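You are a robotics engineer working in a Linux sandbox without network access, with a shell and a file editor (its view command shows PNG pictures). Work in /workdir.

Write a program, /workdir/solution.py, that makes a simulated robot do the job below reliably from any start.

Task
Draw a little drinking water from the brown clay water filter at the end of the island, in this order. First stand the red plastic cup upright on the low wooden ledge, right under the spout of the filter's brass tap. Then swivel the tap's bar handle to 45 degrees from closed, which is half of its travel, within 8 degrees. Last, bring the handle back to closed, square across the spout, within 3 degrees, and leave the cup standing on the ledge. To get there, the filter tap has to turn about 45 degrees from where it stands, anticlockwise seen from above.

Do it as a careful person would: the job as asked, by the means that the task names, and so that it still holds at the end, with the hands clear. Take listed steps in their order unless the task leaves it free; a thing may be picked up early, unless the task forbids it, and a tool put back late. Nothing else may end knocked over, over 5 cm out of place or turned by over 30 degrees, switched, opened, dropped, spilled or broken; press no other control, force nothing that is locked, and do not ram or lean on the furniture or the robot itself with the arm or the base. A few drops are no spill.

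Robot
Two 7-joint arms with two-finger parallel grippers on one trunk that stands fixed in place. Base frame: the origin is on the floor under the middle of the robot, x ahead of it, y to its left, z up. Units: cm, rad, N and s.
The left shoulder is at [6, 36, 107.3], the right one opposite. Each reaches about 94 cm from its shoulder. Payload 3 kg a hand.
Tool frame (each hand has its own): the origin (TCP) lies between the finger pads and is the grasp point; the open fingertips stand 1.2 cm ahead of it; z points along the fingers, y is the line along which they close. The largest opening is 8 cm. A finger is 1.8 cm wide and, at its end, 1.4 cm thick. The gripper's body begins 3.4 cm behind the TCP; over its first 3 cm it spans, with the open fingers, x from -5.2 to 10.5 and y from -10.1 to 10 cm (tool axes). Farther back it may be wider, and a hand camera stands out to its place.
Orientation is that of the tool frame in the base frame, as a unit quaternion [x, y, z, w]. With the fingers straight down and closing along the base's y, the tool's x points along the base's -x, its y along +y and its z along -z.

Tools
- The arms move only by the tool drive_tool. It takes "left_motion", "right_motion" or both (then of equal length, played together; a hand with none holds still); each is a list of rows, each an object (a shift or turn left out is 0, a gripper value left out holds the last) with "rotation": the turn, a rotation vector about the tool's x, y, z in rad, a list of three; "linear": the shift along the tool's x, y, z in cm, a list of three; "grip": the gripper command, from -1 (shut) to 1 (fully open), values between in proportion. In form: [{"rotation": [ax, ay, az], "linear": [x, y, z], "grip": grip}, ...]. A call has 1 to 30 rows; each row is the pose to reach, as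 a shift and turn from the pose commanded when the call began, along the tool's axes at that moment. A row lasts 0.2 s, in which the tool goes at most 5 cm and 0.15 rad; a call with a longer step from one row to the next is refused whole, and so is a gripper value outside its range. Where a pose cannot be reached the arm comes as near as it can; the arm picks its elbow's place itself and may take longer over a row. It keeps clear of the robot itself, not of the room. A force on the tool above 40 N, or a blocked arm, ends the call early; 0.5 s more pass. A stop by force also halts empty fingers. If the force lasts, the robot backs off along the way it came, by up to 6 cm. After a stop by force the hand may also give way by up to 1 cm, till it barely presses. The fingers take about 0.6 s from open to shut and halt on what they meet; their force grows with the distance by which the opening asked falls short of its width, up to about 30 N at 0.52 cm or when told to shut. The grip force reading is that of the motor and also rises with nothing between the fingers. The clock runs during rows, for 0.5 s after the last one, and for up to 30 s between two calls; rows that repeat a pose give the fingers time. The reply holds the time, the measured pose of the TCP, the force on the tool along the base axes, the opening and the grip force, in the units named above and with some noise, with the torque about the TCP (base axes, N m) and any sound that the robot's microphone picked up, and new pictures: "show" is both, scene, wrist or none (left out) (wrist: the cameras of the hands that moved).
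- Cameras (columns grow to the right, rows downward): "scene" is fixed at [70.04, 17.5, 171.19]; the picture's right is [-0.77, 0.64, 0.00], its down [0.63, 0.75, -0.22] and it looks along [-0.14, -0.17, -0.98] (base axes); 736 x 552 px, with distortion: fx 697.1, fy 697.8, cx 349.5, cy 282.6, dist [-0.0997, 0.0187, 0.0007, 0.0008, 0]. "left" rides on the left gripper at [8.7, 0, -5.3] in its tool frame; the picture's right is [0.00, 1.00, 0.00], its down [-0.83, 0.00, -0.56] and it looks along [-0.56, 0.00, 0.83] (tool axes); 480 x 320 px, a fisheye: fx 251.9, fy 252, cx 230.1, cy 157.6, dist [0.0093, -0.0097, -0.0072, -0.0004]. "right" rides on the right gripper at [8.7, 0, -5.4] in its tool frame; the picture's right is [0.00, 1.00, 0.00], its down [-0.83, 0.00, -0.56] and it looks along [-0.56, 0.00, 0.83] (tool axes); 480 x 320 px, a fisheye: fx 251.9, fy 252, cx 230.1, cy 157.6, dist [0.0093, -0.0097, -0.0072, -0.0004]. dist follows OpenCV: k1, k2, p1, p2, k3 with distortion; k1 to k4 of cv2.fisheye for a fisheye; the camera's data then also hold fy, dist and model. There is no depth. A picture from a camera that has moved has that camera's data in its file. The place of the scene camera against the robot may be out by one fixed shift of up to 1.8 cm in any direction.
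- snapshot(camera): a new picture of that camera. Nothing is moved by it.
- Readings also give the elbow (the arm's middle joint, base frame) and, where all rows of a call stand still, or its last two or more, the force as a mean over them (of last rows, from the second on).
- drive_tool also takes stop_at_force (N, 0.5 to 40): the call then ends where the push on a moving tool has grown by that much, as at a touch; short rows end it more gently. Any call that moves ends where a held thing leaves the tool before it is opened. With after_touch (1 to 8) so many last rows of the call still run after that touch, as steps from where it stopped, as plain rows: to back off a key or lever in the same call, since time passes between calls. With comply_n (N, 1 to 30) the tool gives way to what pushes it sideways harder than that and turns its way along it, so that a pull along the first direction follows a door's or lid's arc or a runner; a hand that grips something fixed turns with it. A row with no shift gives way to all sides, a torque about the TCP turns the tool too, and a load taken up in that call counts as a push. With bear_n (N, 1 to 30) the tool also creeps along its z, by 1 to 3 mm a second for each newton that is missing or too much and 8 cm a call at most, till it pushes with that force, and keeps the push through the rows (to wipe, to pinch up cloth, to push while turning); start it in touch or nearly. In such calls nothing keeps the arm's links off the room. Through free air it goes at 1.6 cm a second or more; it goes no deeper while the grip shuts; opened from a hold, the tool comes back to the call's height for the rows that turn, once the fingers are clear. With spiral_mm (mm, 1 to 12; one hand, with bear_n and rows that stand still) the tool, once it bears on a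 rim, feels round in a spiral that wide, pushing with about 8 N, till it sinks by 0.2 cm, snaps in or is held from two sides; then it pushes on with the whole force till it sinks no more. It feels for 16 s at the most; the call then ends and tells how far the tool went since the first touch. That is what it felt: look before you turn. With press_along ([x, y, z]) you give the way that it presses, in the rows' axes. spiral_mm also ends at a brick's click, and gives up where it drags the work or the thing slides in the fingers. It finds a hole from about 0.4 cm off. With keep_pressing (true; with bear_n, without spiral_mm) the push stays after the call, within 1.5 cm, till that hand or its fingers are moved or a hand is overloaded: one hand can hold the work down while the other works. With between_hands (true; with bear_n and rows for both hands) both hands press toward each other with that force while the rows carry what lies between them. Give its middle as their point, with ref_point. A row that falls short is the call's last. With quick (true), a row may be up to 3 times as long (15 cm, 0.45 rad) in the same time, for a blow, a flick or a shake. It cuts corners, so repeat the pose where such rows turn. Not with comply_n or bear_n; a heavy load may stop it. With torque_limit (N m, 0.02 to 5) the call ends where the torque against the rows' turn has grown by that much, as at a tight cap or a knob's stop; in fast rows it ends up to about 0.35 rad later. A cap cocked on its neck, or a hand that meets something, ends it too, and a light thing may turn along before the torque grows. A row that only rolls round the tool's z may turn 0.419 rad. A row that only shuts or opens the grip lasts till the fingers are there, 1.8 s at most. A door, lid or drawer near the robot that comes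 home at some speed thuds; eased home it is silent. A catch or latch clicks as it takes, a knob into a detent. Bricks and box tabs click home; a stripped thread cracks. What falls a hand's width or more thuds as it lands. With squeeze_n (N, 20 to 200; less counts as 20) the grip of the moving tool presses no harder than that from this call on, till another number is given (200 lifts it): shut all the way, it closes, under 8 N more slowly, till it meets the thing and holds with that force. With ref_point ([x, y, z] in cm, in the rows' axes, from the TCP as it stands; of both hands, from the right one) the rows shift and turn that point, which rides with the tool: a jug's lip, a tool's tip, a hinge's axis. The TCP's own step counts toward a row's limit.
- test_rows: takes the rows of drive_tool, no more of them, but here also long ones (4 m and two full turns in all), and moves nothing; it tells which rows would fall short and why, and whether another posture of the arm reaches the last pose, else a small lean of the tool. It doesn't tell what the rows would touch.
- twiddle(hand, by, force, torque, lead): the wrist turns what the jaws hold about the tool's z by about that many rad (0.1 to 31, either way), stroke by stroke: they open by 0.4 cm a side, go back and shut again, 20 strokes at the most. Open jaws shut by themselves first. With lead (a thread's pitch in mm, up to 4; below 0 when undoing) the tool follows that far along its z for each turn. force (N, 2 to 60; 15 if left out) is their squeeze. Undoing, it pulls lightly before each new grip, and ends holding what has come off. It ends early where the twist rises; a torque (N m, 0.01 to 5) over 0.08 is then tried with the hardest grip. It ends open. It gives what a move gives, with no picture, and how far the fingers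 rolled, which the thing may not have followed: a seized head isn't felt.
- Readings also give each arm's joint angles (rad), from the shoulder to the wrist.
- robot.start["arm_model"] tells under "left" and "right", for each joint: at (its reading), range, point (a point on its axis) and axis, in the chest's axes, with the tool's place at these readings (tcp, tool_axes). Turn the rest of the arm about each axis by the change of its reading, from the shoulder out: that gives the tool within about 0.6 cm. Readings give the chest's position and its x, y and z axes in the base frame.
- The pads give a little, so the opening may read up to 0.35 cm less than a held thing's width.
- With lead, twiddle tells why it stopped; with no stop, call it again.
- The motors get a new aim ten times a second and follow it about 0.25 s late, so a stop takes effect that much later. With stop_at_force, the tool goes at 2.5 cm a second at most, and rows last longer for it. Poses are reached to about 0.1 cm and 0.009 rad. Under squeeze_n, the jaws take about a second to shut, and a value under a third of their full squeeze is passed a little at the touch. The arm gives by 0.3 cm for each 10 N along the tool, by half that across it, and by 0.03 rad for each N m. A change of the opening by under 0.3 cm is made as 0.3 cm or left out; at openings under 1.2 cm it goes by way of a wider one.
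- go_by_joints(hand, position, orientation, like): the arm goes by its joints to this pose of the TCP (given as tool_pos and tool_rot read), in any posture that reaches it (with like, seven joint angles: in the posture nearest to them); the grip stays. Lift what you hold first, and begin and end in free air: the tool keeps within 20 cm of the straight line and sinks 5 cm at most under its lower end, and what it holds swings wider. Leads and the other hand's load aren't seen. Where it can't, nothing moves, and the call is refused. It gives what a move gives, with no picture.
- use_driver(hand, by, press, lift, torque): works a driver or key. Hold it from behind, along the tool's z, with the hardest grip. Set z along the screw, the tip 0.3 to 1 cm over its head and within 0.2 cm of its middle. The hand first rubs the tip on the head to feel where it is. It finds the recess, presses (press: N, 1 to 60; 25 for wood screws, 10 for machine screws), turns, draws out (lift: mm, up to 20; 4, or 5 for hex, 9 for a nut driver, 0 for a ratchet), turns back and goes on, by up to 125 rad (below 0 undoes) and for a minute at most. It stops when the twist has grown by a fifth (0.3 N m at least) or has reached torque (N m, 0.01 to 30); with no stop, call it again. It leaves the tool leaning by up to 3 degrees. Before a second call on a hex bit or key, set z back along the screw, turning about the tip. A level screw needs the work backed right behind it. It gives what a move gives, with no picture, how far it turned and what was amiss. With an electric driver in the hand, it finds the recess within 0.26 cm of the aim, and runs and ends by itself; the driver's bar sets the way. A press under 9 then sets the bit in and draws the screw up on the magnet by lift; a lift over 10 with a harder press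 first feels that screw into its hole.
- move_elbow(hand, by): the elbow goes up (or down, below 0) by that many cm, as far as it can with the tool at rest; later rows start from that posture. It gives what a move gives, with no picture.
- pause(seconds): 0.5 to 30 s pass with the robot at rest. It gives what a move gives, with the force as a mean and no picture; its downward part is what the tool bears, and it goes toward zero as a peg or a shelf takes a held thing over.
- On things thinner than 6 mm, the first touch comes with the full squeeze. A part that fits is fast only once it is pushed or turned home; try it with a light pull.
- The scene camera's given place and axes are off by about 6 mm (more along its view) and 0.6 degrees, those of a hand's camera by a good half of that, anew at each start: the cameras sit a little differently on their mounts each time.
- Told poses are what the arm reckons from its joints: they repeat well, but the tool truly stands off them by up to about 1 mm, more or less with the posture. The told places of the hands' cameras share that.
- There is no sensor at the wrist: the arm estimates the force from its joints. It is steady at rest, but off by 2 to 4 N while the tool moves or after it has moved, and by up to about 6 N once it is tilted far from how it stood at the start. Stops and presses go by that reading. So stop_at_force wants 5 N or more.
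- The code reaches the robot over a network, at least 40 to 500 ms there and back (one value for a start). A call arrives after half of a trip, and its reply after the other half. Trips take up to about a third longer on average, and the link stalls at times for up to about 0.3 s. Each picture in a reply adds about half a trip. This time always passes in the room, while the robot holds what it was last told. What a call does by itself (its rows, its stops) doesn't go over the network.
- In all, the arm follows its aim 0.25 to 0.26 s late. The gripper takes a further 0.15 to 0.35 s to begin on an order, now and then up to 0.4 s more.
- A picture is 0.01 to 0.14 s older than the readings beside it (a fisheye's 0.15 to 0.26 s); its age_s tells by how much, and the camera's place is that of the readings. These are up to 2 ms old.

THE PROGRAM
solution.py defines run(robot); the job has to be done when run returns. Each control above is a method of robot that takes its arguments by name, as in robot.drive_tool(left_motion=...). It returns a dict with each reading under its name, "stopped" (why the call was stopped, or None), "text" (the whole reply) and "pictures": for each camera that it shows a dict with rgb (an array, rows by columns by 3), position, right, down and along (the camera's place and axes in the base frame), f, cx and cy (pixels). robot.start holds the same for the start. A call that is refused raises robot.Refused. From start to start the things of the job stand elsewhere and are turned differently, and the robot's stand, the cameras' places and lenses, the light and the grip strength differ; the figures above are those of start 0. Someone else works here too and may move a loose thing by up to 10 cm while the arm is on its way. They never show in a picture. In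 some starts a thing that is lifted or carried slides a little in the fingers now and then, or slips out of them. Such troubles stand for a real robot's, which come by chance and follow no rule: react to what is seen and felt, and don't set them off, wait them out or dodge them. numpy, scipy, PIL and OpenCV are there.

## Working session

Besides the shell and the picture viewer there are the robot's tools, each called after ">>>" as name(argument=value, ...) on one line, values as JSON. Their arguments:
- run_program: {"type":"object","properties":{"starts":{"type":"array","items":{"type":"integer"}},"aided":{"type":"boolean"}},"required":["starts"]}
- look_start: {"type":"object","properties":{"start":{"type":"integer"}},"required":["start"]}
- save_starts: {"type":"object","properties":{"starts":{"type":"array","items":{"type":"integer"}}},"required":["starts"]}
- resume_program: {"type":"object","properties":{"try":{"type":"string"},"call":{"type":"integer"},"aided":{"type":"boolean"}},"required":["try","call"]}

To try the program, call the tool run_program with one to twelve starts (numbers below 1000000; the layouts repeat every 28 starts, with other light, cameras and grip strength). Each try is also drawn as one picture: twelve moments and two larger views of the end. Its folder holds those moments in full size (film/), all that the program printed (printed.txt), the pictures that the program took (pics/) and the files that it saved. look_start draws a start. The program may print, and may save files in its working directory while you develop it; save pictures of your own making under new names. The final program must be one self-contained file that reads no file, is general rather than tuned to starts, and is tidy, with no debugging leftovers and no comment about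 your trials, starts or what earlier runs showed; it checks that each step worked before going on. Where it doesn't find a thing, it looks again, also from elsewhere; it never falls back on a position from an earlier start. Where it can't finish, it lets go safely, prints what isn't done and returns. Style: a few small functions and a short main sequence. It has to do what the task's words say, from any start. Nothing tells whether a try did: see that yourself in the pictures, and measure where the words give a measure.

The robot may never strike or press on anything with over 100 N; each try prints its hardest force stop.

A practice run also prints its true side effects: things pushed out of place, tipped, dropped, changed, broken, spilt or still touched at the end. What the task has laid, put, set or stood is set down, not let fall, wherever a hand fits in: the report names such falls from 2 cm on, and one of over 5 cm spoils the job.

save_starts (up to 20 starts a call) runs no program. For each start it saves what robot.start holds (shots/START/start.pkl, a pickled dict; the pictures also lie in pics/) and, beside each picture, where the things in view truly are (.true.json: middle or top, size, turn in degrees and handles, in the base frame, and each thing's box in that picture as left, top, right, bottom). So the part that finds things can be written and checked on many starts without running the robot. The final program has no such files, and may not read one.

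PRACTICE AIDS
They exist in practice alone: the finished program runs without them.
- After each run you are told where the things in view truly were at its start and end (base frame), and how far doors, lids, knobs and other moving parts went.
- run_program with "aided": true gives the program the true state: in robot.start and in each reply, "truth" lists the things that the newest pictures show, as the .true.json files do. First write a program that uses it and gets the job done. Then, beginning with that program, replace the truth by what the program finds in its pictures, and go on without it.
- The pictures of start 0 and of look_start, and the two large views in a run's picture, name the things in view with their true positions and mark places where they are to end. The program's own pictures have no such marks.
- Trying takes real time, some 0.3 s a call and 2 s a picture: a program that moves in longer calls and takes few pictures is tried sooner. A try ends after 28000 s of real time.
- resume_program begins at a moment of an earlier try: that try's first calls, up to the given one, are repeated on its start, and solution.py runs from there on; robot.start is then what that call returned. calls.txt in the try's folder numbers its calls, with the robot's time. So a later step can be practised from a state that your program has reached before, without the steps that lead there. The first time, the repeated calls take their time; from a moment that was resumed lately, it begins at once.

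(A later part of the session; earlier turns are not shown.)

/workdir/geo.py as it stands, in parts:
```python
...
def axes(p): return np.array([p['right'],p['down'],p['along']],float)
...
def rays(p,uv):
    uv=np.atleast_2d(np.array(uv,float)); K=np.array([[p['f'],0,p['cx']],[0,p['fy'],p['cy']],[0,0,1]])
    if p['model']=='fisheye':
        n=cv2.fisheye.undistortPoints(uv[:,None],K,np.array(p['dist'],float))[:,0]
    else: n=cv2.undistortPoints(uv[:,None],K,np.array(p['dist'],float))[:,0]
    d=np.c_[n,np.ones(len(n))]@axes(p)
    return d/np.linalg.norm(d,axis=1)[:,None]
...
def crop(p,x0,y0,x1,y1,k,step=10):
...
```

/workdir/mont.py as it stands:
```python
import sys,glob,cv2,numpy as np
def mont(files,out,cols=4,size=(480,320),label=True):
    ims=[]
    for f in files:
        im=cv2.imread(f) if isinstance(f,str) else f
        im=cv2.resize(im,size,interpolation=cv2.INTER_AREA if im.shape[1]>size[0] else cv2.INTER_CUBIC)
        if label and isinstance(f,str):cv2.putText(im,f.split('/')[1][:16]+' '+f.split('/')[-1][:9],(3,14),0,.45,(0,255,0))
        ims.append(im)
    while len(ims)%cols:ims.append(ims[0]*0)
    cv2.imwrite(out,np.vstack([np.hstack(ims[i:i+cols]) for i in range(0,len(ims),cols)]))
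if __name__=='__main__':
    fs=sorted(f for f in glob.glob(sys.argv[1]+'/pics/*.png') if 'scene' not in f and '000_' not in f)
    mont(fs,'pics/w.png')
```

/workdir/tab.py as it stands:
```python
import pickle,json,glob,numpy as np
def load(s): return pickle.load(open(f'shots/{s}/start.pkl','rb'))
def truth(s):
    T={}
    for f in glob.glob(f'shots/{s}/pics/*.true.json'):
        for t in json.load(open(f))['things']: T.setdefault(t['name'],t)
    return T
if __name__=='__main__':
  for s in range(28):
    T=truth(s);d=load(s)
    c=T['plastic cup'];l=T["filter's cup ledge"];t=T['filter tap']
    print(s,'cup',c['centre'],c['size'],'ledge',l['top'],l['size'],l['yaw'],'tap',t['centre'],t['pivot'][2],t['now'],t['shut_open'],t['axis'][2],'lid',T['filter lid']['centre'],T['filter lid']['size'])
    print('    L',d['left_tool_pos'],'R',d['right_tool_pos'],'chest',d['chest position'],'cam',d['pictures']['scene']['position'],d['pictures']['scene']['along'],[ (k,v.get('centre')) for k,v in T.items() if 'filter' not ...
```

```bash
cd /workdir && for s in 18 31; do grep -v '^\.\.\.' runs/011_start$s/printed.txt | cut -c1-220; done | head -130; python3 mont.py runs/011_start4
```

```text
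up t 1.2 [ 52.16  24.19 129.98] err [ 0.02 -0.05 -0.02] 0.002 q [0.145, -0.225, 0.091, 1.73, 0.019, 1.635, 0.232] elb [6.8, 35.08, 139.93] F [-2.6, -1.7, -2.2] gap 8.01 0.1 None
up t 2.2 [ 63.82 -17.07 130.  ] err [-0.05 -0.03  0.  ] 0.000 q [0.248, 0.243, 0.087, 1.157, -0.021, 1.742, 0.328] elb [20.91, -31.51, 135.99] F [0.4, -1.0, -0.5] gap 8.01 0.0 None
park t 3.9 [ 44.91  40.05 135.04] err [-0.09  0.05  0.04] 0.003 q [0.045, -0.428, -0.105, 1.78, -0.042, 1.784, -0.061] elb [0.4, 37.1, 139.48] F [-0.7, -3.8, 0.1] gap 8.01 0.1 None
park t 5.9 [ 45.03 -39.92 134.96] err [ 0.03  0.08 -0.04] 0.004 q [0.066, -0.426, -0.119, 1.78, -0.045, 1.784, -0.051] elb [0.51, -37.29, 139.5] F [1.8, 0.4, 0.8] gap 8.01 0.0 None
joints t 8.8 [ 55.91  21.96 119.95] err [ 0.01  0.03 -0.05] 0.002 q [-0.642, -0.269, 0.515, 2.258, 1.389, 1.449, 1.14] elb [7.19, 31.88, 139.71] F [-0.3, -2.4, 2.4] gap 8.01 0.1 None
v1 t 11.8 [51.64 16.22 87.97] err [-0.02 -0.05 -0.03] 0.008 q [-0.515, 0.349, 0.635, 2.478, 1.702, 0.934, 0.363] elb [23.28, 40.2, 134.71] F [-1.1, 0.8, 2.3] gap 8.01 0.0 None
v2 t 13.8 [55.91  9.32 77.99] err [ 0.01  0.12 -0.01] 0.006 q [-0.346, 0.885, 0.529, 2.051, 1.407, 1.011, 0.321] elb [34.71, 41.9, 121.8] F [0.2, -0.4, 1.6] gap 8.01 0.2 None
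v3 t 15.7 [50.29  9.17 72.07] err [ 0.05 -0.03  0.07] 0.009 q [-0.515, 1.141, 0.595, 2.222, 1.923, 1.094, -0.295] elb [35.82, 47.51, 114.27] F [0.7, -3.0, 0.2] gap 8.01 0.0 None
v4 t 17.5 [53.05  6.36 80.98] err [-0.02 -0.01 -0.02] 0.005 q [-0.435, 0.744, 0.784, 2.278, 2.115, 0.656, -0.038] elb [31.71, 41.5, 126.6] F [-1.5, -0.9, 0.3] gap 8.01 0.1 None
rise t 19.7 [53.02 21.95 95.06] err [-0.05  0.02  0.06] 0.001 q [-0.983, 0.351, 0.878, 2.545, 1.731, 1.232, 0.307] elb [20.0, 45.6, 135.2] F [-0.9, -2.4, 0.9] gap 8.01 0.1 None
cup far t 21.5 [ 67.98  28.29 101.  ] err [ 0.06 -0.    0.  ] 0.005 q [-0.916, 0.469, 0.829, 2.169, 1.744, 1.054, 0.525] elb [22.5, 47.61, 133.0] F [-0.9, -2.1, -0.7] gap 8.01 0.0 None
   TRUTH cupfar [78.5, 12.0, 96.3] 0
cup near t 23.1 [74.14 18.66 98.08] err [-0.   -0.05 -0.02] 0.004 q [-0.649, 0.703, 0.81, 1.927, 1.831, 0.852, 0.433] elb [29.41, 46.2, 127.7] F [-1.6, 1.2, 0.8] gap 8.01 0.2 None
   TRUTH cupnear [78.5, 12.0, 96.3] 0
cup in t 24.9 [78.18 12.58 98.06] err [ 0.01  0.08 -0.04] 0.002 q [-0.48, 0.822, 0.794, 1.723, 1.847, 0.744, 0.447] elb [32.71, 43.29, 124.57] F [-0.6, -1.2, 0.7] gap 8.01 0.1 None
   TRUTH cupin [78.5, 12.0, 96.3] 0
grip t 26.9 [78.23 12.51 98.11]  q [-0.478, 0.822, 0.794, 1.721, 1.847, 0.744, 0.447] elb [32.79, 43.21, 124.58] F [-0.3, -2.3, 0.6] gap 7.17 20.6 None
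   TRUTH gripped [78.5, 12.0, 96.3] 0
lift t 28.3 [ 78.16  12.51 101.11] err [-0.01  0.01  0.01] 0.002 q [-0.492, 0.763, 0.813, 1.737, 1.848, 0.73, 0.494] elb [31.71, 42.99, 126.2] F [-2.3, -2.0, -1.9] gap 7.17 20.7 None
   TRUTH lifted [78.5, 12.0, 99.3] 0
back t 31.9 [ 65.74  29.   100.94] err [-0.06  0.   -0.06] 0.000 q [-0.962, 0.408, 0.838, 2.244, 1.761, 1.101, 0.508] elb [21.1, 46.91, 134.09] F [-0.5, -4.1, -1.4] gap 7.0 20.6 None
   TRUTH back [66.2, 28.4, 99.2] 1
over t 35.1 [47.37 15.96 81.23] err [ 0.   -0.08  0.03] 0.003 q [-0.771, 0.824, 0.693, 2.494, 1.758, 1.1, -0.124] elb [29.4, 51.4, 124.1] F [-0.6, -2.5, -1.0] gap 7.0 19.9 None
down t 37.5 [47.5  16.17 61.16] err [ 0.13  0.13 -0.04] 0.004 q [-0.583, 1.395, 0.431, 2.019, 1.574, 1.134, -0.236] elb [34.99, 51.01, 105.49] F [-1.3, -0.4, 0.4] gap 7.0 20.4 None
   TRUTH preplace [47.8, 15.5, 59.4] 1
in t 40.5 [53.22  2.23 60.71] err [-0.01 -0.01  0.01] 0.006 q [-0.333, 1.529, 0.595, 1.761, 1.784, 0.998, -0.23] elb [37.59, 42.1, 101.79] F [-2.8, -2.0, -1.4] gap 6.94 17.2 None
   TRUTH hover [53.7, 1.4, 59.0] 2
set t 43.1 [53.28  2.19 59.14] err [ 0.05 -0.05  0.54] 0.006 q [-0.269, 1.539, 0.539, 1.712, 1.81, 1.065, -0.213] elb [37.79, 40.4, 101.2] F [-3.1, -2.6, 2.9] gap 6.94 17.9 stopped in row 9 (left hand): the force on the 
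     ["stopped in row 9 (left hand): the force on the tool changed by as much as was asked; the commanded pose now lies on the row's line, as far along as the tool got"]
   TRUTH set [53.7, 1.4, 57.4] 2
grip t 44.3 [53.28  2.19 59.14]  q [-0.269, 1.539, 0.539, 1.712, 1.81, 1.065, -0.213] elb [37.79, 40.4, 101.2] F [-3.0, -2.4, 3.0] gap 8.01 0.0 None
out t 46.1 [49.32 11.48 59.2 ] err [-0.    0.04  0.  ] 0.005 q [-0.421, 1.452, 0.424, 1.899, 1.691, 1.168, -0.232] elb [36.8, 46.1, 103.61] F [-0.6, -3.8, 0.2] gap 8.01 0.0 None
   TRUTH out [53.7, 1.5, 57.4] 0
up t 48.3 [48.6  13.23 75.18] err [ 0.06 -0.05 -0.02] 0.007 q [-0.583, 0.991, 0.571, 2.335, 1.792, 1.122, -0.187] elb [33.7, 48.91, 118.8] F [-0.9, -2.9, 0.2] gap 8.01 0.0 None
   TRUTH up [53.7, 1.5, 57.4] 0
pre t 49.9 [57.18  5.52 74.04] err [0.03 0.02 0.04] 0.004 q [-0.26, 1.033, 0.524, 1.906, 1.414, 0.97, 0.311] elb [36.81, 39.91, 117.31] F [-2.6, -1.5, 2.1] gap 5.51 0.1 None
   TRUTH pre [55.9, -0.7, 73.7] 0.0
fork t 52.3 [57.13  1.54 74.08] err [-0.02 -0.06  0.08] 0.002 q [-0.206, 1.063, 0.559, 1.868, 1.464, 0.918, 0.304] elb [37.29, 38.1, 116.61] F [-2.5, 1.5, 0.1] gap 3.4 0.1 None
   TRUTH fork [55.9, -0.7, 73.7] 0.0
open t 54.1 [55.98  2.42 73.98] err [ 0.11  0.16 -0.02] 0.004 q [-0.227, 1.047, 0.559, 1.913, 1.473, 0.922, 0.274] elb [37.09, 38.68, 117.07] F [1.9, -0.9, -1.0] gap 3.43 1.3 None
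   TRUTH open22 [55.9, -0.7, 73.7] 19.6
open t 55.9 [54.62  2.57 73.98] err [-0.08 -0.13 -0.02] 0.004 q [-0.239, 1.033, 0.565, 1.955, 1.491, 0.918, 0.243] elb [36.91, 39.0, 117.5] F [2.1, -1.6, -0.4] gap 3.43 1.0 None
   TRUTH open45 [55.9, -0.7, 73.7] 45.4
mid t 57.4 [55.93  2.56 73.95] err [ 0.03  0.06 -0.05] 0.008 q [-0.227, 1.044, 0.555, 1.915, 1.468, 0.923, 0.286] elb [36.98, 38.71, 117.09] F [-1.0, -3.4, 0.0] gap 3.4 0.0 None
   TRUTH mid [55.9, -0.7, 73.7] 45.4
close t 59.6 [57.88  2.87 74.03] err [-0.07 -0.06  0.03] 0.002 q [-0.218, 1.061, 0.541, 1.857, 1.436, 0.939, 0.325] elb [37.23, 38.5, 116.48] F [-3.4, -2.8, 0.5] gap 3.42 0.4 None
   TRUTH close25 [55.9, -0.7, 73.7] 24.5
close t 61.2 [58.74  2.6  74.03] err [-0.02 -0.06  0.03] 0.007 q [-0.206, 1.073, 0.538, 1.824, 1.422, 0.942, 0.346] elb [37.4, 38.29, 116.09] F [-4.4, -1.5, 1.8] gap 3.42 0.5 None
   TRUTH close5 [55.9, -0.7, 73.7] 2.5
close t 62.4 [58.91  2.59 74.04] err [-0.14  0.11  0.04] 0.004 q [-0.204, 1.077, 0.538, 1.819, 1.421, 0.944, 0.351] elb [37.42, 38.21, 116.11] F [-8.3, 1.5, 1.9] gap 3.49 2.9 None
   TRUTH close-3 [55.9, -0.7, 73.7] -0.0
away t 63.6 [58.09  6.35 73.98] err [ 0.19 -0.15 -0.02] 0.008 q [-0.265, 1.037, 0.513, 1.888, 1.401, 0.979, 0.333] elb [36.81, 40.2, 117.2] F [-0.8, -1.1, 1.0] gap 3.4 0.1 None
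   TRUTH away [55.9, -0.7, 73.7] 0.0
away t 65.2 [55.83 12.58 80.01] err [-0.07  0.08  0.01] 0.003 q [-0.398, 0.812, 0.511, 2.1, 1.367, 1.066, 0.351] elb [33.3, 43.11, 123.8] F [-0.7, -2.4, -0.6] gap 3.4 0.0 None
   TRUTH end [55.9, -0.7, 73.7] 0.0



up t 1.6 [ 60.36  27.8  130.01] err [-0.05  0.03  0.01] 0.002 q [0.105, 0.016, 0.045, 1.459, 0.0, 1.667, 0.15] elb [14.6, 34.7, 138.8] F [0.4, -0.5, -0.5] gap 8.0 0.1 None
up t 2.9 [ 59.27 -23.25 130.04] err [-0.07 -0.04  0.04] 0.002 q [0.148, 0.007, 0.087, 1.468, 0.0, 1.663, 0.236] elb [14.19, -34.0, 138.8] F [1.0, 0.8, 0.2] gap 8.0 0.0 None
park t 5.3 [ 45.18  39.91 135.  ] err [ 0.18 -0.09  0.  ] 0.002 q [0.016, -0.417, -0.08, 1.773, -0.033, 1.784, -0.065] elb [0.71, 36.8, 139.49] F [0.7, 0.2, 1.2] gap 8.0 0.1 None
park t 7.2 [ 45.04 -39.98 134.96] err [ 0.04  0.02 -0.04] 0.003 q [0.028, -0.424, -0.093, 1.782, -0.037, 1.78, -0.065] elb [0.48, -36.89, 139.51] F [0.7, 1.0, -0.5] gap 8.0 0.0 None
joints t 10.5 [ 48.79  -7.8  120.  ] err [0.02 0.   0.  ] 0.004 q [0.218, -0.496, 0.29, 2.484, -1.733, 0.232, -1.171] elb [-2.4, -35.39, 138.9] F [-3.6, 2.3, 0.1] gap 8.0 0.0 None
v1 t 13.7 [ 54.31 -11.97  88.01] err [-0.12  0.07  0.01] 0.005 q [0.318, 0.253, 0.192, 2.519, -2.82, 0.876, -0.171] elb [20.48, -29.58, 135.9] F [-4.1, 1.0, 1.4] gap 8.0 0.0 None
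v2 t 15.6 [61.39 -7.95 77.9 ] err [-0.11 -0.15 -0.1 ] 0.003 q [0.421, 0.75, 0.195, 2.157, -2.531, 1.262, -0.255] elb [30.39, -23.31, 124.9] F [-5.5, 0.1, 2.1] gap 8.0 0.0 None
v3 t 17.6 [ 61.56 -13.37  72.02] err [0.06 0.09 0.02] 0.006 q [1.042, 1.112, -0.518, 2.168, -2.857, 1.503, 0.464] elb [25.39, -10.9, 114.88] F [-4.8, 0.5, -0.2] gap 8.0 0.2 None
v4 t 19.6 [ 63.65 -11.27  78.98] err [-0.68 -0.64 -2.02] 0.084 q [1.812, 1.719, -1.133, 2.121, -2.866, 0.773, 1.436] elb [5.91, -4.39, 99.21] F [-4.3, 0.5, 0.6] gap 8.0 0.0 None
     ['right hand out of reach, approached as far as the arm can: row 4 (row 4: joint 2, 5 at its end (1 is at the shoulder); short by 2.3 cm and 0.087 rad)']
rise t 22.1 [ 48.63 -10.7   94.88] err [-0.14 -0.07 -0.12] 0.007 q [2.339, 1.311, -1.3, 2.679, -2.649, 0.801, 1.063] elb [-9.91, -8.11, 113.32] F [-3.7, 2.7, -0.7] gap 8.0 0.0 None
cup far t 24.0 [ 42.49   4.24 101.07] err [0.08 0.02 0.07] 0.010 q [2.56, 1.199, -1.489, 2.506, -2.714, 0.576, 0.892] elb [-14.31, -12.8, 118.1] F [-4.5, 1.5, 0.9] gap 8.0 0.0 None
   TRUTH cupfar [58.7, 14.8, 96.3] 0
cup near t 25.7 [51.91 10.47 97.99] err [-0.08  0.03 -0.11] 0.009 q [2.173, 1.23, -1.342, 2.161, -2.721, 0.616, 0.89] elb [-4.61, -6.4, 116.1] F [-5.3, 2.0, -0.1] gap 8.0 0.0 None
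   TRUTH cupnear [58.7, 14.8, 96.3] 0
cup in t 27.6 [58.2  14.54 98.09] err [ 0.    0.07 -0.01] 0.004 q [1.951, 1.26, -1.304, 1.881, -2.737, 0.534, 0.864] elb [2.0, -4.51, 114.89] F [-4.0, -0.1, -0.7] gap 8.0 0.0 None
   TRUTH cupin [58.7, 14.8, 96.3] 0
grip t 29.5 [58.27 14.53 98.13]  q [1.95, 1.257, -1.302, 1.883, -2.742, 0.538, 0.866] elb [2.0, -4.48, 115.01] F [-4.3, 0.0, -0.3] gap 7.2 16.5 None
   TRUTH gripped [58.7, 14.8, 96.3] 0
lift t 31.1 [ 58.18  14.44 101.12] err [-0.02 -0.03  0.02] 0.003 q [1.963, 1.194, -1.332, 1.892, -2.801, 0.518, 0.862] elb [1.9, -5.1, 117.09] F [-4.3, 2.5, -0.3] gap 7.2 17.3 None
   TRUTH lifted [58.6, 14.8, 99.2] 0
back t 34.2 [ 41.71   2.1  101.03] err [0.01 0.   0.03] 0.003 q [2.609, 1.169, -1.508, 2.583, -2.737, 0.614, 0.897] elb [-14.99, -14.0, 119.2] F [-3.9, 3.7, 0.0] gap 7.2 17.2 None
   TRUTH back [42.1, 2.4, 99.1] 0
over t 37.8 [ 54.76 -16.38  81.18] err [ 0.1  -0.05 -0.02] 0.003 q [1.913, 1.489, -0.948, 2.468, -2.428, 1.093, 1.065] elb [1.61, -3.71, 105.1] F [-5.3, 2.8, -1.3] gap 7.07 17.1 None
down t 40.0 [ 54.67 -16.35  61.26] err [ 0.01 -0.02  0.06] 0.003 q [1.396, 1.571, -0.548, 2.047, -2.332, 1.435, 0.698] elb [15.71, -5.61, 100.21] F [-4.6, 2.2, 1.0] gap 7.07 16.7 None
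   TRUTH preplace [55.3, -16.0, 59.5] 1
in t 43.1 [ 68.45 -10.44  60.7 ] err [-0.01  0.03  0.  ] 0.003 q [1.126, 1.62, -0.648, 1.585, -2.508, 1.204, 0.545] elb [23.9, -9.9, 99.21] F [-4.0, 1.7, 0.6] gap 7.07 16.7 None
   TRUTH hover [69.1, -10.0, 58.9] 1
set t 45.9 [ 68.44 -10.34  59.27] err [-0.02  0.13  0.67] 0.009 q [1.107, 1.651, -0.637, 1.539, -2.51, 1.204, 0.541] elb [24.31, -10.49, 98.21] F [-4.3, 1.0, -0.1] gap 7.04 17.2 stopped in row 9 (right hand): the force o
     ["stopped in row 9 (right hand): the force on the tool changed by as much as was asked; the commanded pose now lies on the row's line, as far along as the tool got"]
   TRUTH set [69.1, -10.0, 57.4] 2
grip t 47.4 [ 68.47 -10.48  59.25]  q [1.105, 1.651, -0.639, 1.539, -2.512, 1.206, 0.543] elb [24.28, -10.5, 98.1] F [-4.2, 1.4, 0.5] gap 8.0 0.0 None
out t 49.3 [ 59.24 -14.31  59.25] err [-0.02  0.07  0.05] 0.003 q [1.251, 1.588, -0.552, 1.871, -2.426, 1.396, 0.606] elb [19.98, -7.49, 99.7] F [-2.1, 2.4, -0.1] gap 8.0 0.1 None
   TRUTH out [69.0, -10.1, 57.4] 0
up t 51.7 [ 57.42 -15.12  75.18] err [ 0.    0.04 -0.02] 0.002 q [1.47, 1.229, -0.737, 2.325, -2.557, 1.361, 0.712] elb [14.72, -4.91, 112.19] F [-4.8, 1.7, 0.5] gap 8.0 0.0 None
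   TRUTH up [69.0, -10.1, 57.4] 0
pre t 53.4 [65.19 -6.49 73.96] err [-0.01  0.06 -0.04] 0.004 q [1.309, 1.15, -0.71, 1.864, -2.183, 0.742, 0.188] elb [19.29, -7.0, 114.49] F [-2.4, 0.2, 0.7] gap 6.02 0.0 None
   TRUTH pre [71.4, -7.8, 73.7] 0.0
fork t 56.4 [69.09 -6.62 73.98] err [-0.01 -0.07 -0.02] 0.005 q [1.22, 1.19, -0.71, 1.744, -2.222, 0.698, 0.175] elb [21.91, -8.08, 113.2] F [-4.4, 0.0, -0.8] gap 3.3 0.0 None
   TRUTH fork [71.4, -7.8, 73.7] 0.0
open t 58.3 [68.34 -7.63 74.01] err [-0.1   0.2   0.01] 0.006 q [1.234, 1.176, -0.712, 1.789, -2.248, 0.717, 0.208] elb [21.51, -8.01, 113.7] F [-5.7, 3.4, 1.1] gap 3.33 1.3 None
   TRUTH open22 [71.4, -7.8, 73.7] 19.2
open t 60.2 [68.11 -9.11 74.03] err [ 0.11 -0.11  0.03] 0.003 q [1.232, 1.169, -0.716, 1.822, -2.269, 0.731, 0.236] elb [21.62, -8.11, 113.9] F [-3.1, 4.0, -0.3] gap 3.33 1.3 None
   TRUTH open45 [71.4, -7.8, 73.7] 49.3
mid t 61.7 [68.16 -7.88 73.98] err [-0.04 -0.08 -0.02] 0.007 q [1.246, 1.185, -0.721, 1.796, -2.227, 0.719, 0.211] elb [21.2, -7.79, 113.4] F [-4.5, -0.4, -0.2] gap 3.3 0.1 None
   TRUTH mid [71.4, -7.8, 73.7] 49.4
close t 64.2 [67.79 -5.72 74.02] err [0.02 0.03 0.02] 0.007 q [1.255, 1.182, -0.709, 1.77, -2.176, 0.712, 0.155] elb [20.89, -7.6, 113.5] F [-3.9, -0.9, 0.3] gap 3.33 1.2 None
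   TRUTH close25 [71.4, -7.8, 73.7] 22.9
close t 65.8 [68.02 -5.02 74.01] err [-0.02 -0.08  0.01] 0.006 q [1.248, 1.182, -0.703, 1.747, -2.176, 0.693, 0.138] elb [21.09, -7.7, 113.51] F [-4.9, -0.7, 0.4] gap 3.33 0.4 None
   TRUTH close5 [71.4, -7.8, 73.7] 3.6
close t 67.1 [68.11 -4.85 74.01] err [-0.11 -0.2   0.01] 0.007 q [1.244, 1.183, -0.703, 1.74, -2.166, 0.691, 0.126] elb [21.21, -7.69, 113.4] F [-8.8, -5.5, 1.9] gap 3.36 3.2 None
   TRUTH close-3 [71.4, -7.8, 73.7] -0.0
away t 68.4 [64.35 -5.59 73.94] err [ 0.15  0.21 -0.06] 0.011 q [1.321, 1.14, -0.695, 1.878, -2.178, 0.764, 0.182] elb [18.8, -6.92, 114.8] F [-2.2, 0.5, 1.3] gap 3.3 0.1 None
   TRUTH away [71.4, -7.8, 73.7] 0.0
away t 69.9 [58.12 -7.75 79.92] err [-0.08  0.05 -0.08] 0.003 q [1.511, 0.923, -0.785, 2.183, -2.21, 0.791, 0.204] elb [13.48, -7.73, 121.7] F [-3.2, 0.1, 1.2] gap 3.3 0.0 None
   TRUTH end [71.4, -7.8, 73.7] 0.0
```

View /workdir/pics/w.png

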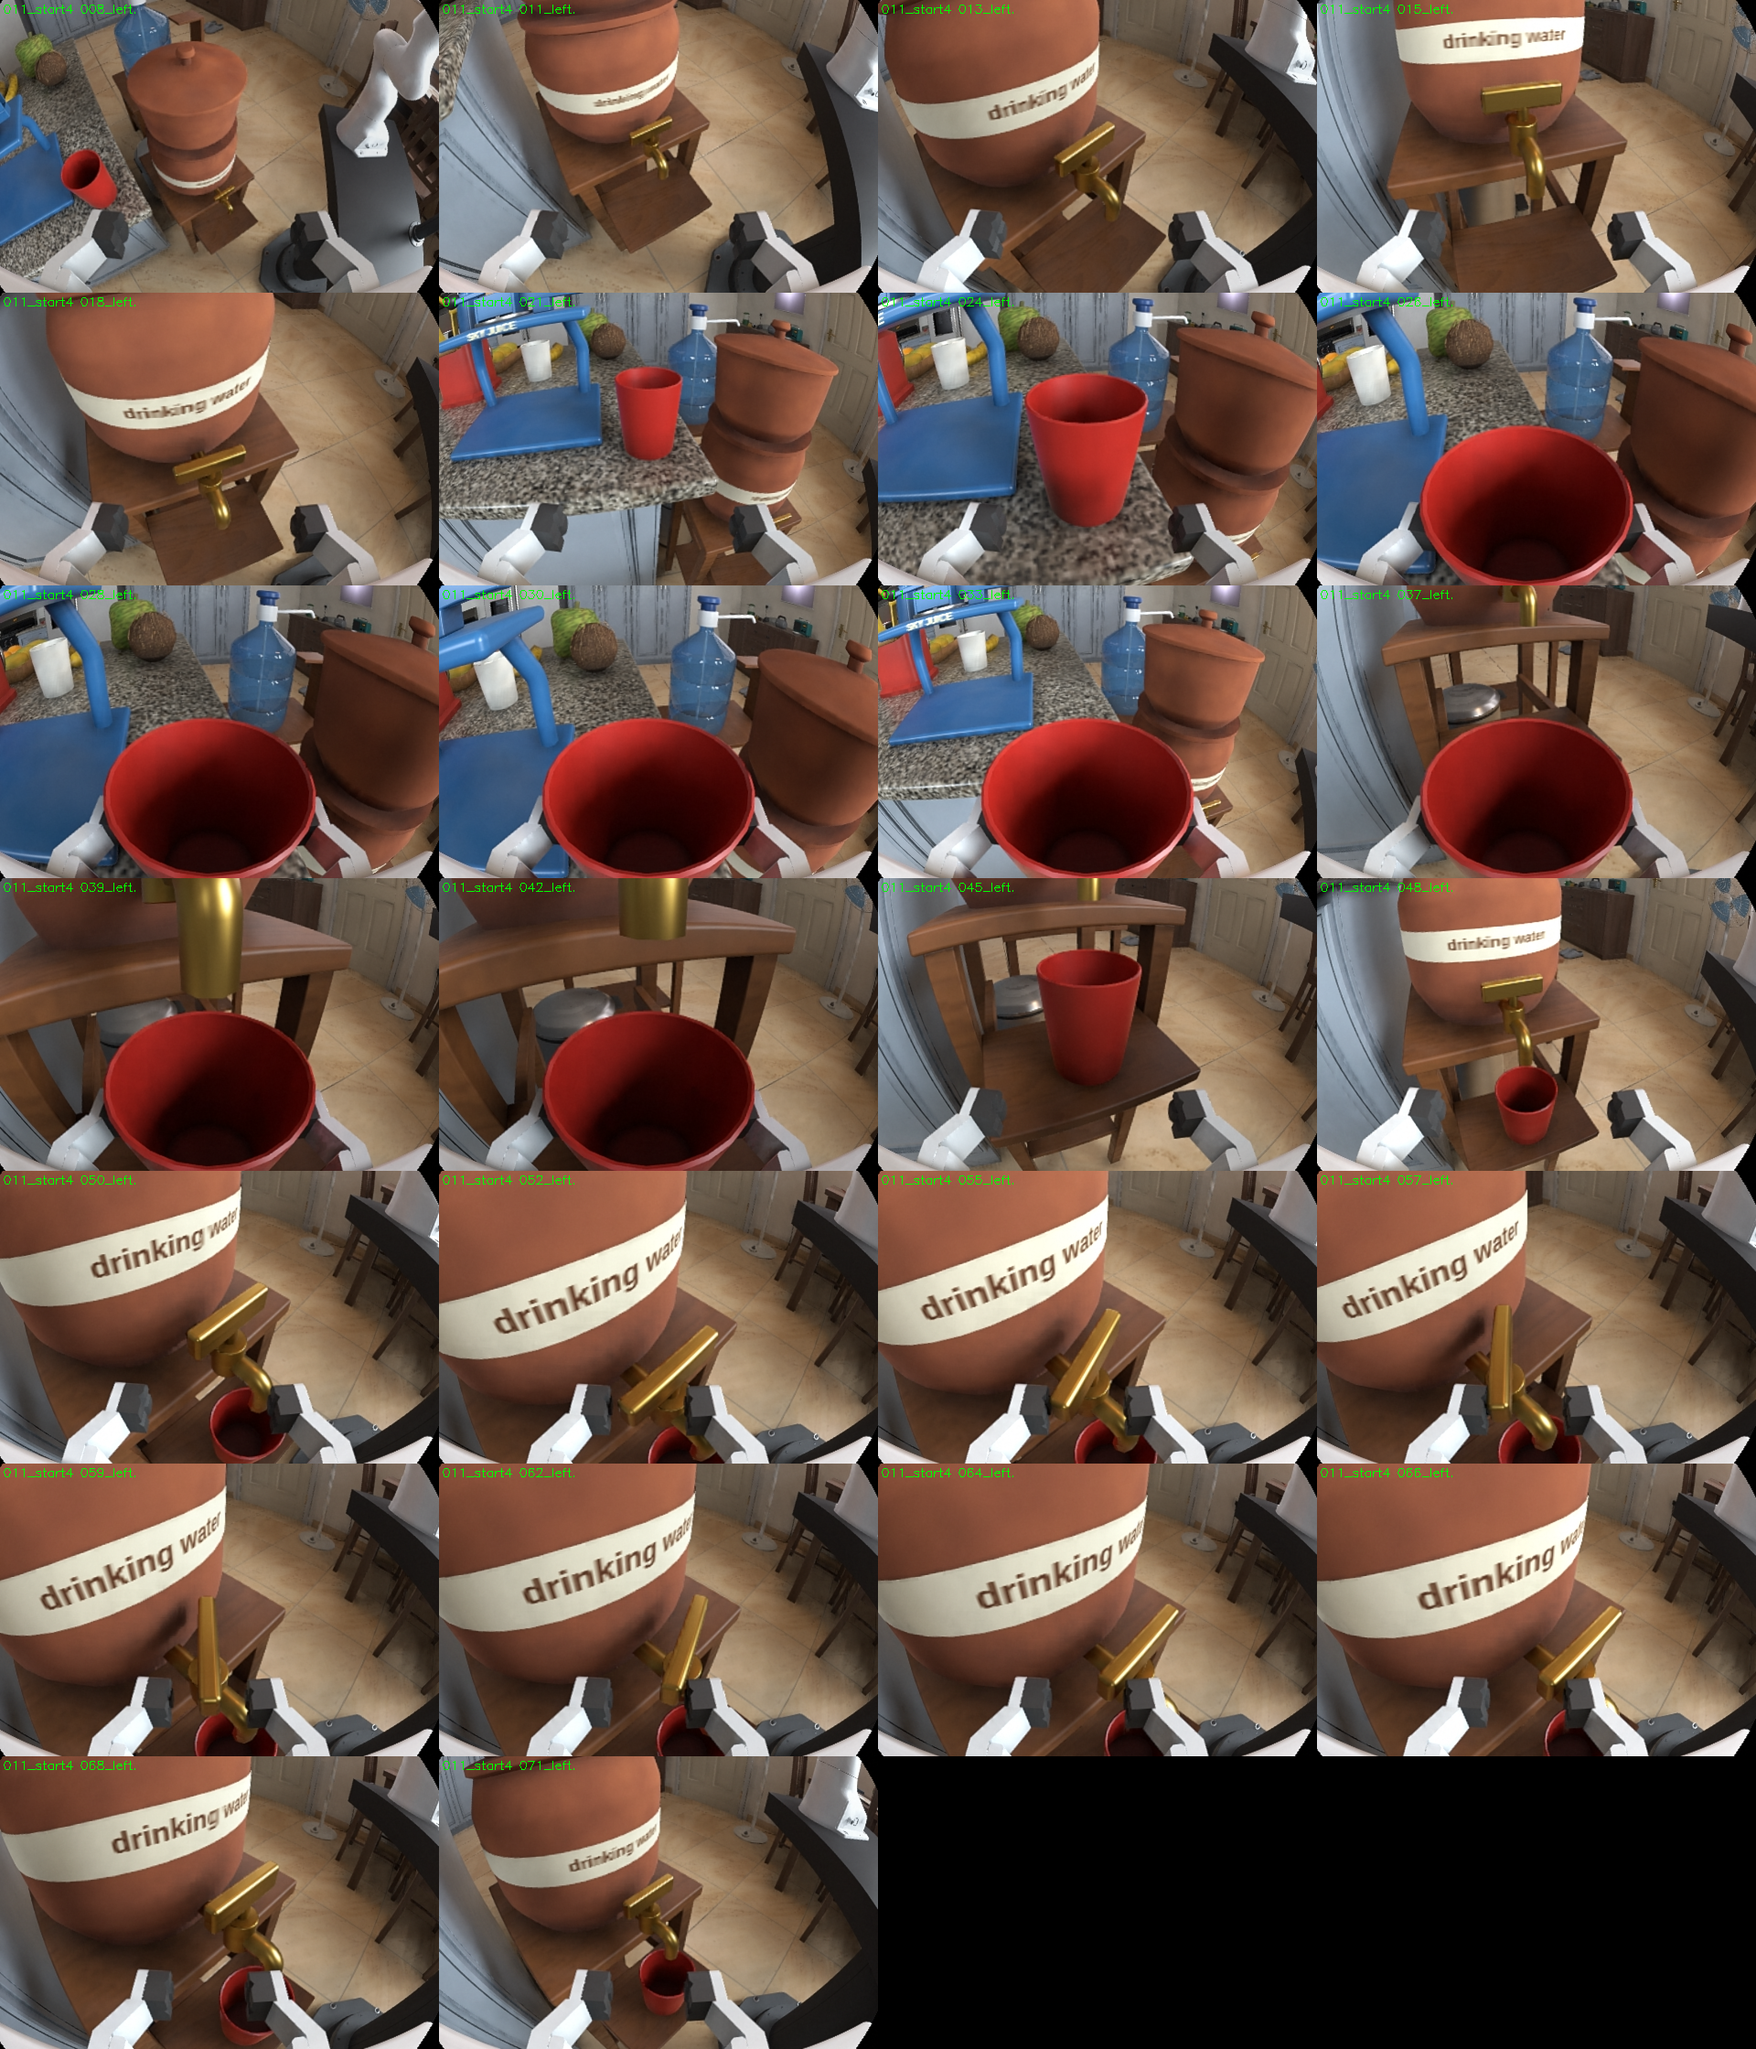

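```bash
cd /workdir && cat > data.py <<'E'
import pickle,glob,numpy as np
from geo import *
def runs():
    out=[]
    for d in sorted(glob.glob('runs/011_*')):
        s=int(d.split('start')[1]);f=glob.glob(d+'/log_*.pkl')[0];h=f.split('_')[-1][:-4]
        L={t:(p,r) for t,p,r in pickle.load(open(f,'rb'))}
        out.append((s,h,L))
    return out
def pose(r,h): return np.array(r[h+'_tool_pos']),Rot.from_quat(r[h+'_tool_rot'])
E
cat > t1.py <<'E'
from data import *
ims=[]
for s,h,L in runs()[:4]:
    p=L['v1'][0]
    a=np.mean([L[t][0]['rgb'].astype(float) for t in('high','v1','v2','v3','v4','cupfar')],0).astype(np.uint8)
    P,R=pose(L['v1'][1],h)
    print(s,h,R.inv().apply(np.array(p['position'])-P),R.inv().apply(axes(p)).round(3).tolist(),p['f'],p['cx'],p['cy'])
    q=dict(p,rgb=a)
    ims.append(np.hstack([crop(q,20,210,160,320,6),crop(q,300,210,440,320,6)]))
cv2.imwrite('pics/f.png',np.vstack(ims[:3]))
E
python3 t1.py
```

```text
11 left [ 8.75260845 -0.04134028 -5.27571192] [[0.002, 1.0, -0.001], [-0.825, 0.001, -0.565], [-0.565, 0.002, 0.825]] 251.9 230.1 157.6
18 left [ 8.77934779  0.05044255 -5.33466099] [[-0.001, 1.0, -0.001], [-0.825, -0.002, -0.564], [-0.564, -0.0, 0.826]] 251.9 230.1 157.6
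21 left [ 8.68253679 -0.10196013 -5.40446658] [[0.002, 1.0, -0.001], [-0.826, 0.002, -0.564], [-0.564, 0.002, 0.826]] 251.9 230.1 157.6
29 right [ 8.63435107 -0.09841668 -5.24340498] [[0.001, 1.0, -0.001], [-0.825, 0.0, -0.565], [-0.565, 0.001, 0.825]] 251.9 230.1 157.6
```

View /workdir/pics/f.png

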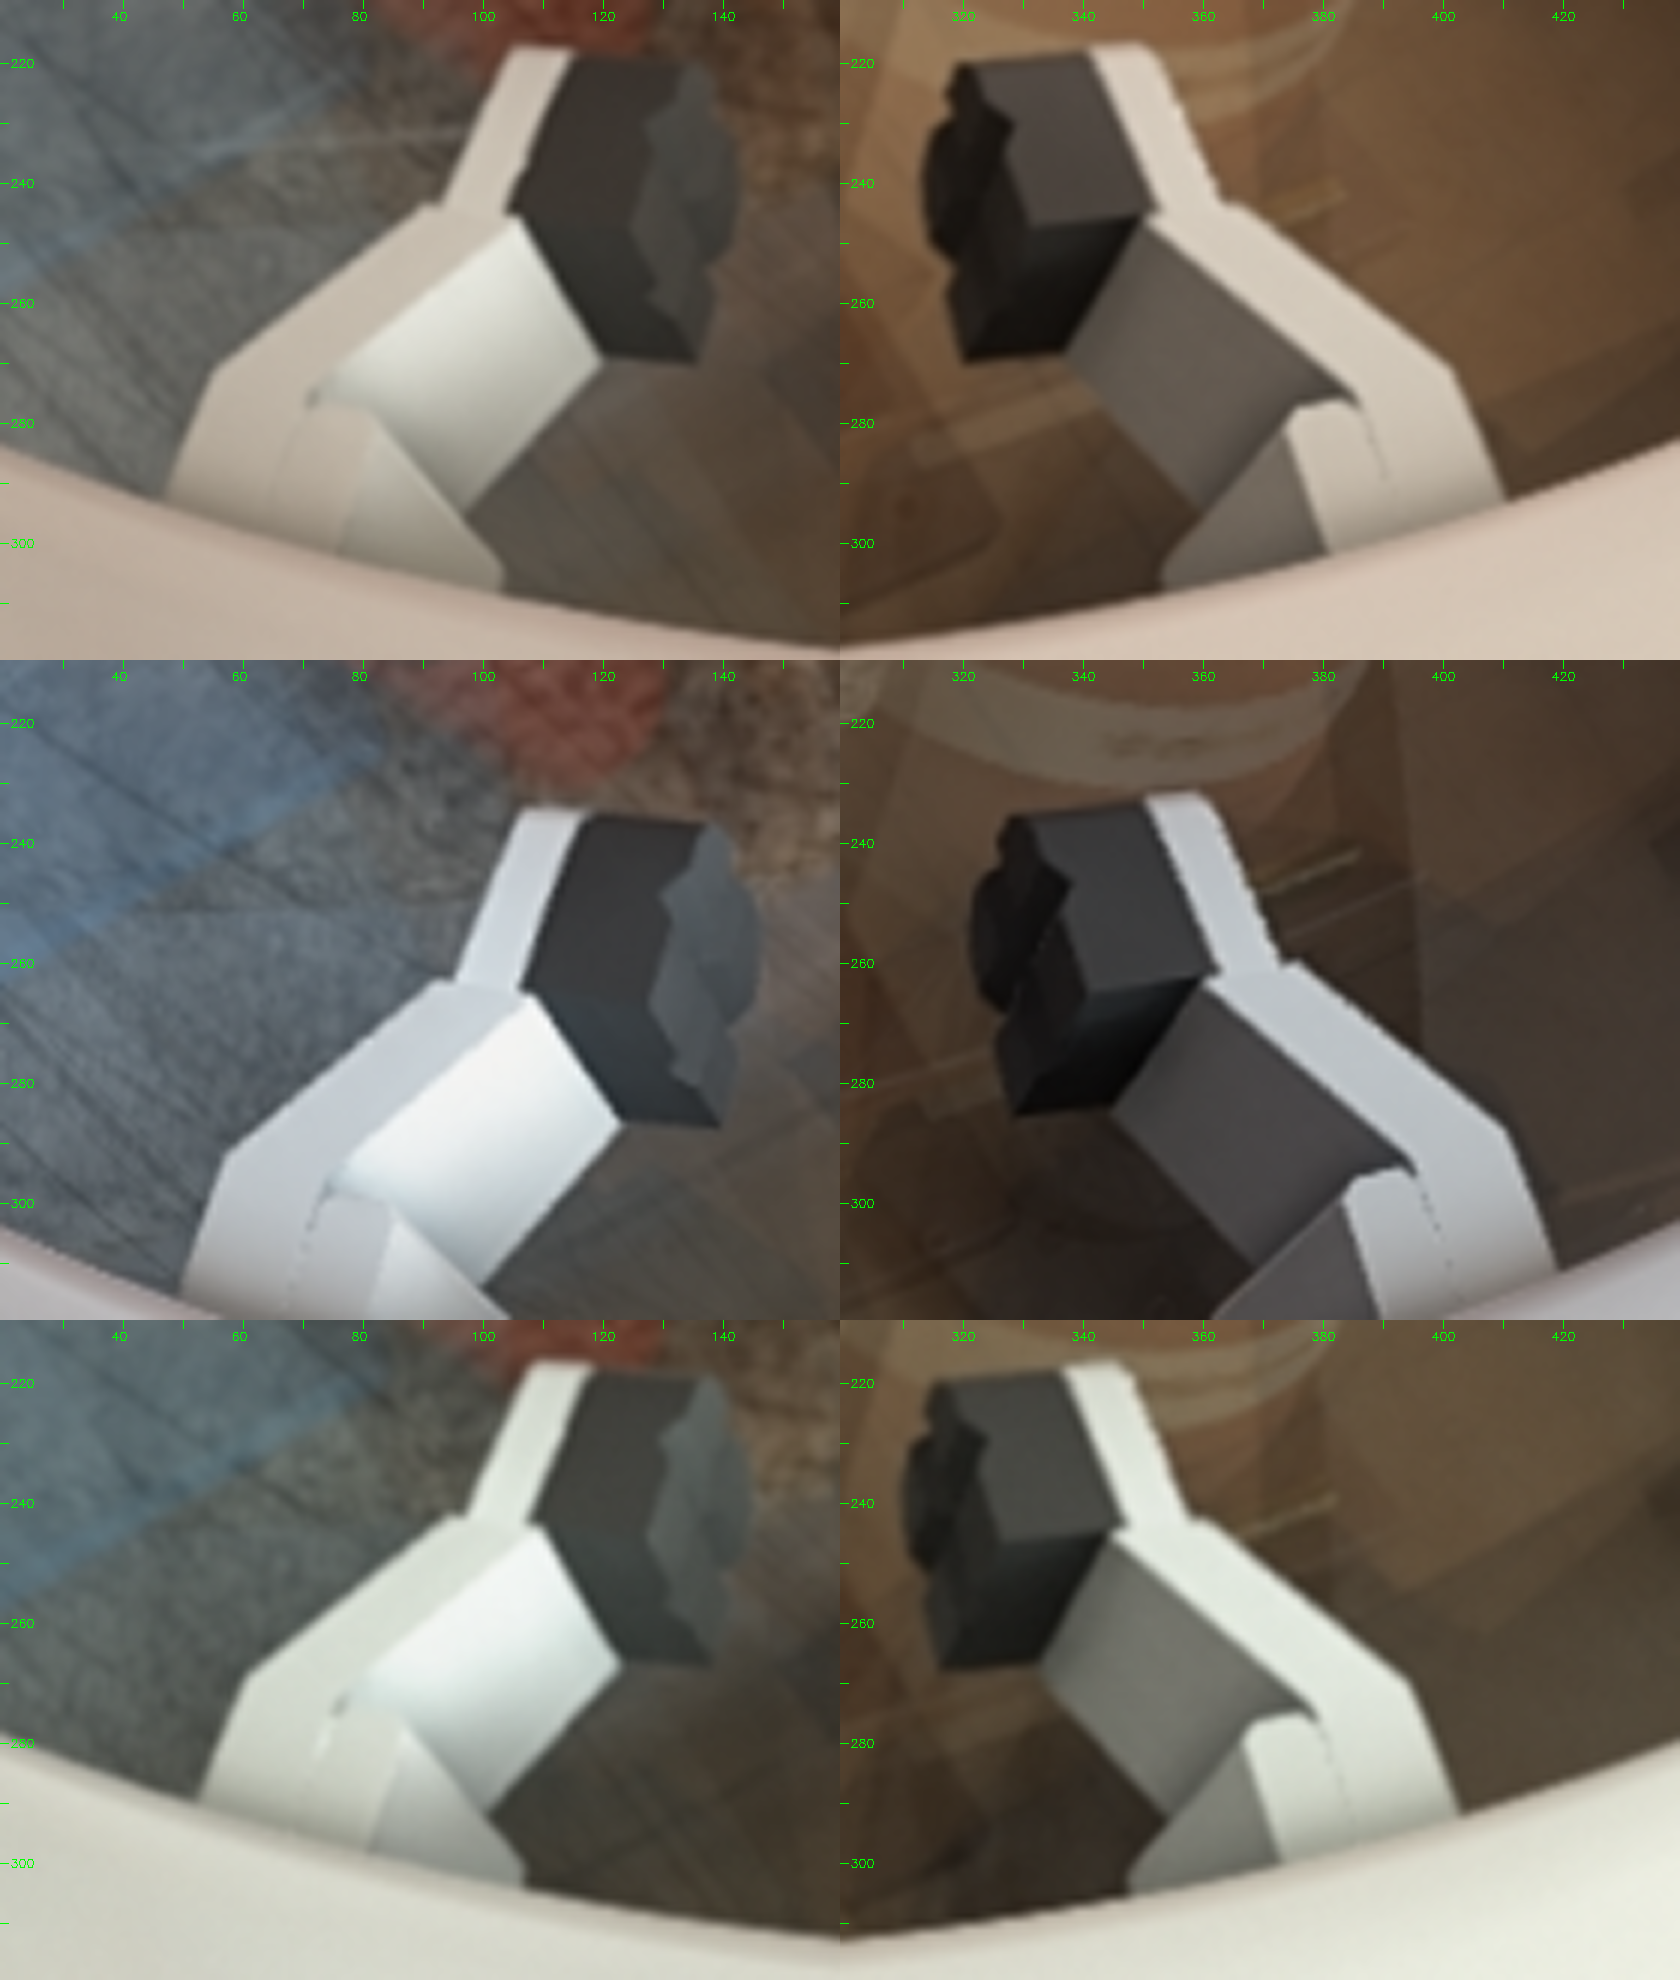

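```bash
cd /workdir && cat > t2.py <<'E'
from data import *
import time,os,sys
np.set_printoptions(precision=2,suppress=True,linewidth=170)
for s,h,L in runs():
    print(s,[ (t,L[t][1]['T']['centre']) for t in('cupfar','cupnear','cupin') ],truth(s%28)['plastic cup']['centre'])
    for t in('cupfar','cupnear','fork'):
        p,r=L[t];P,R=pose(r,h);print('    ',R.inv().apply(np.array(p['position'])-P),p['age_s'],end='')
    print()
# back-project hand-picked corners
s,h,L=runs()[0];p,r=L['cupfar'];P,R=pose(r,h)
def totool(p,P,R,uv,x=0.9):
    d=R.inv().apply(rays(p,uv));o=R.inv().apply(np.array(p['position'])-P);return o+d*((x-o[0])/d[:,0])[:,None]
print(totool(p,P,R,[(114.5,217.5),(104,216.7),(92.5,243.5),(89.5,243.5),(55,271.5),(47,292),(103.5,244.5),(341,217),(351,216.5),(363,243),(366,243.5),(402,271),(410.5,292),(353,244)]))
E
python3 t2.py
```

```text
11 [('cupfar', [75.0, 1.4, 96.3]), ('cupnear', [76.8, -4.8, 96.3]), ('cupin', [76.8, -4.8, 96.3])] [75.0, 1.4, 96.3]Traceback (most recent call last):
  File "/workdir/t2.py", line 7, in <module>
    p,r=L[t];P,R=pose(r,h);print('    ',R.inv().apply(np.array(p['position'])-P),p['age_s'],end='')
                 ~~~~^^^^^
  File "/workdir/data.py", line 10, in pose
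    def pose(r,h): return np.array(r[h+'_tool_pos']),Rot.from_quat(r[h+'_tool_rot'])
                                   ~^^^^^^^^^^^^^^^
KeyError: 'left_tool_pos'
```

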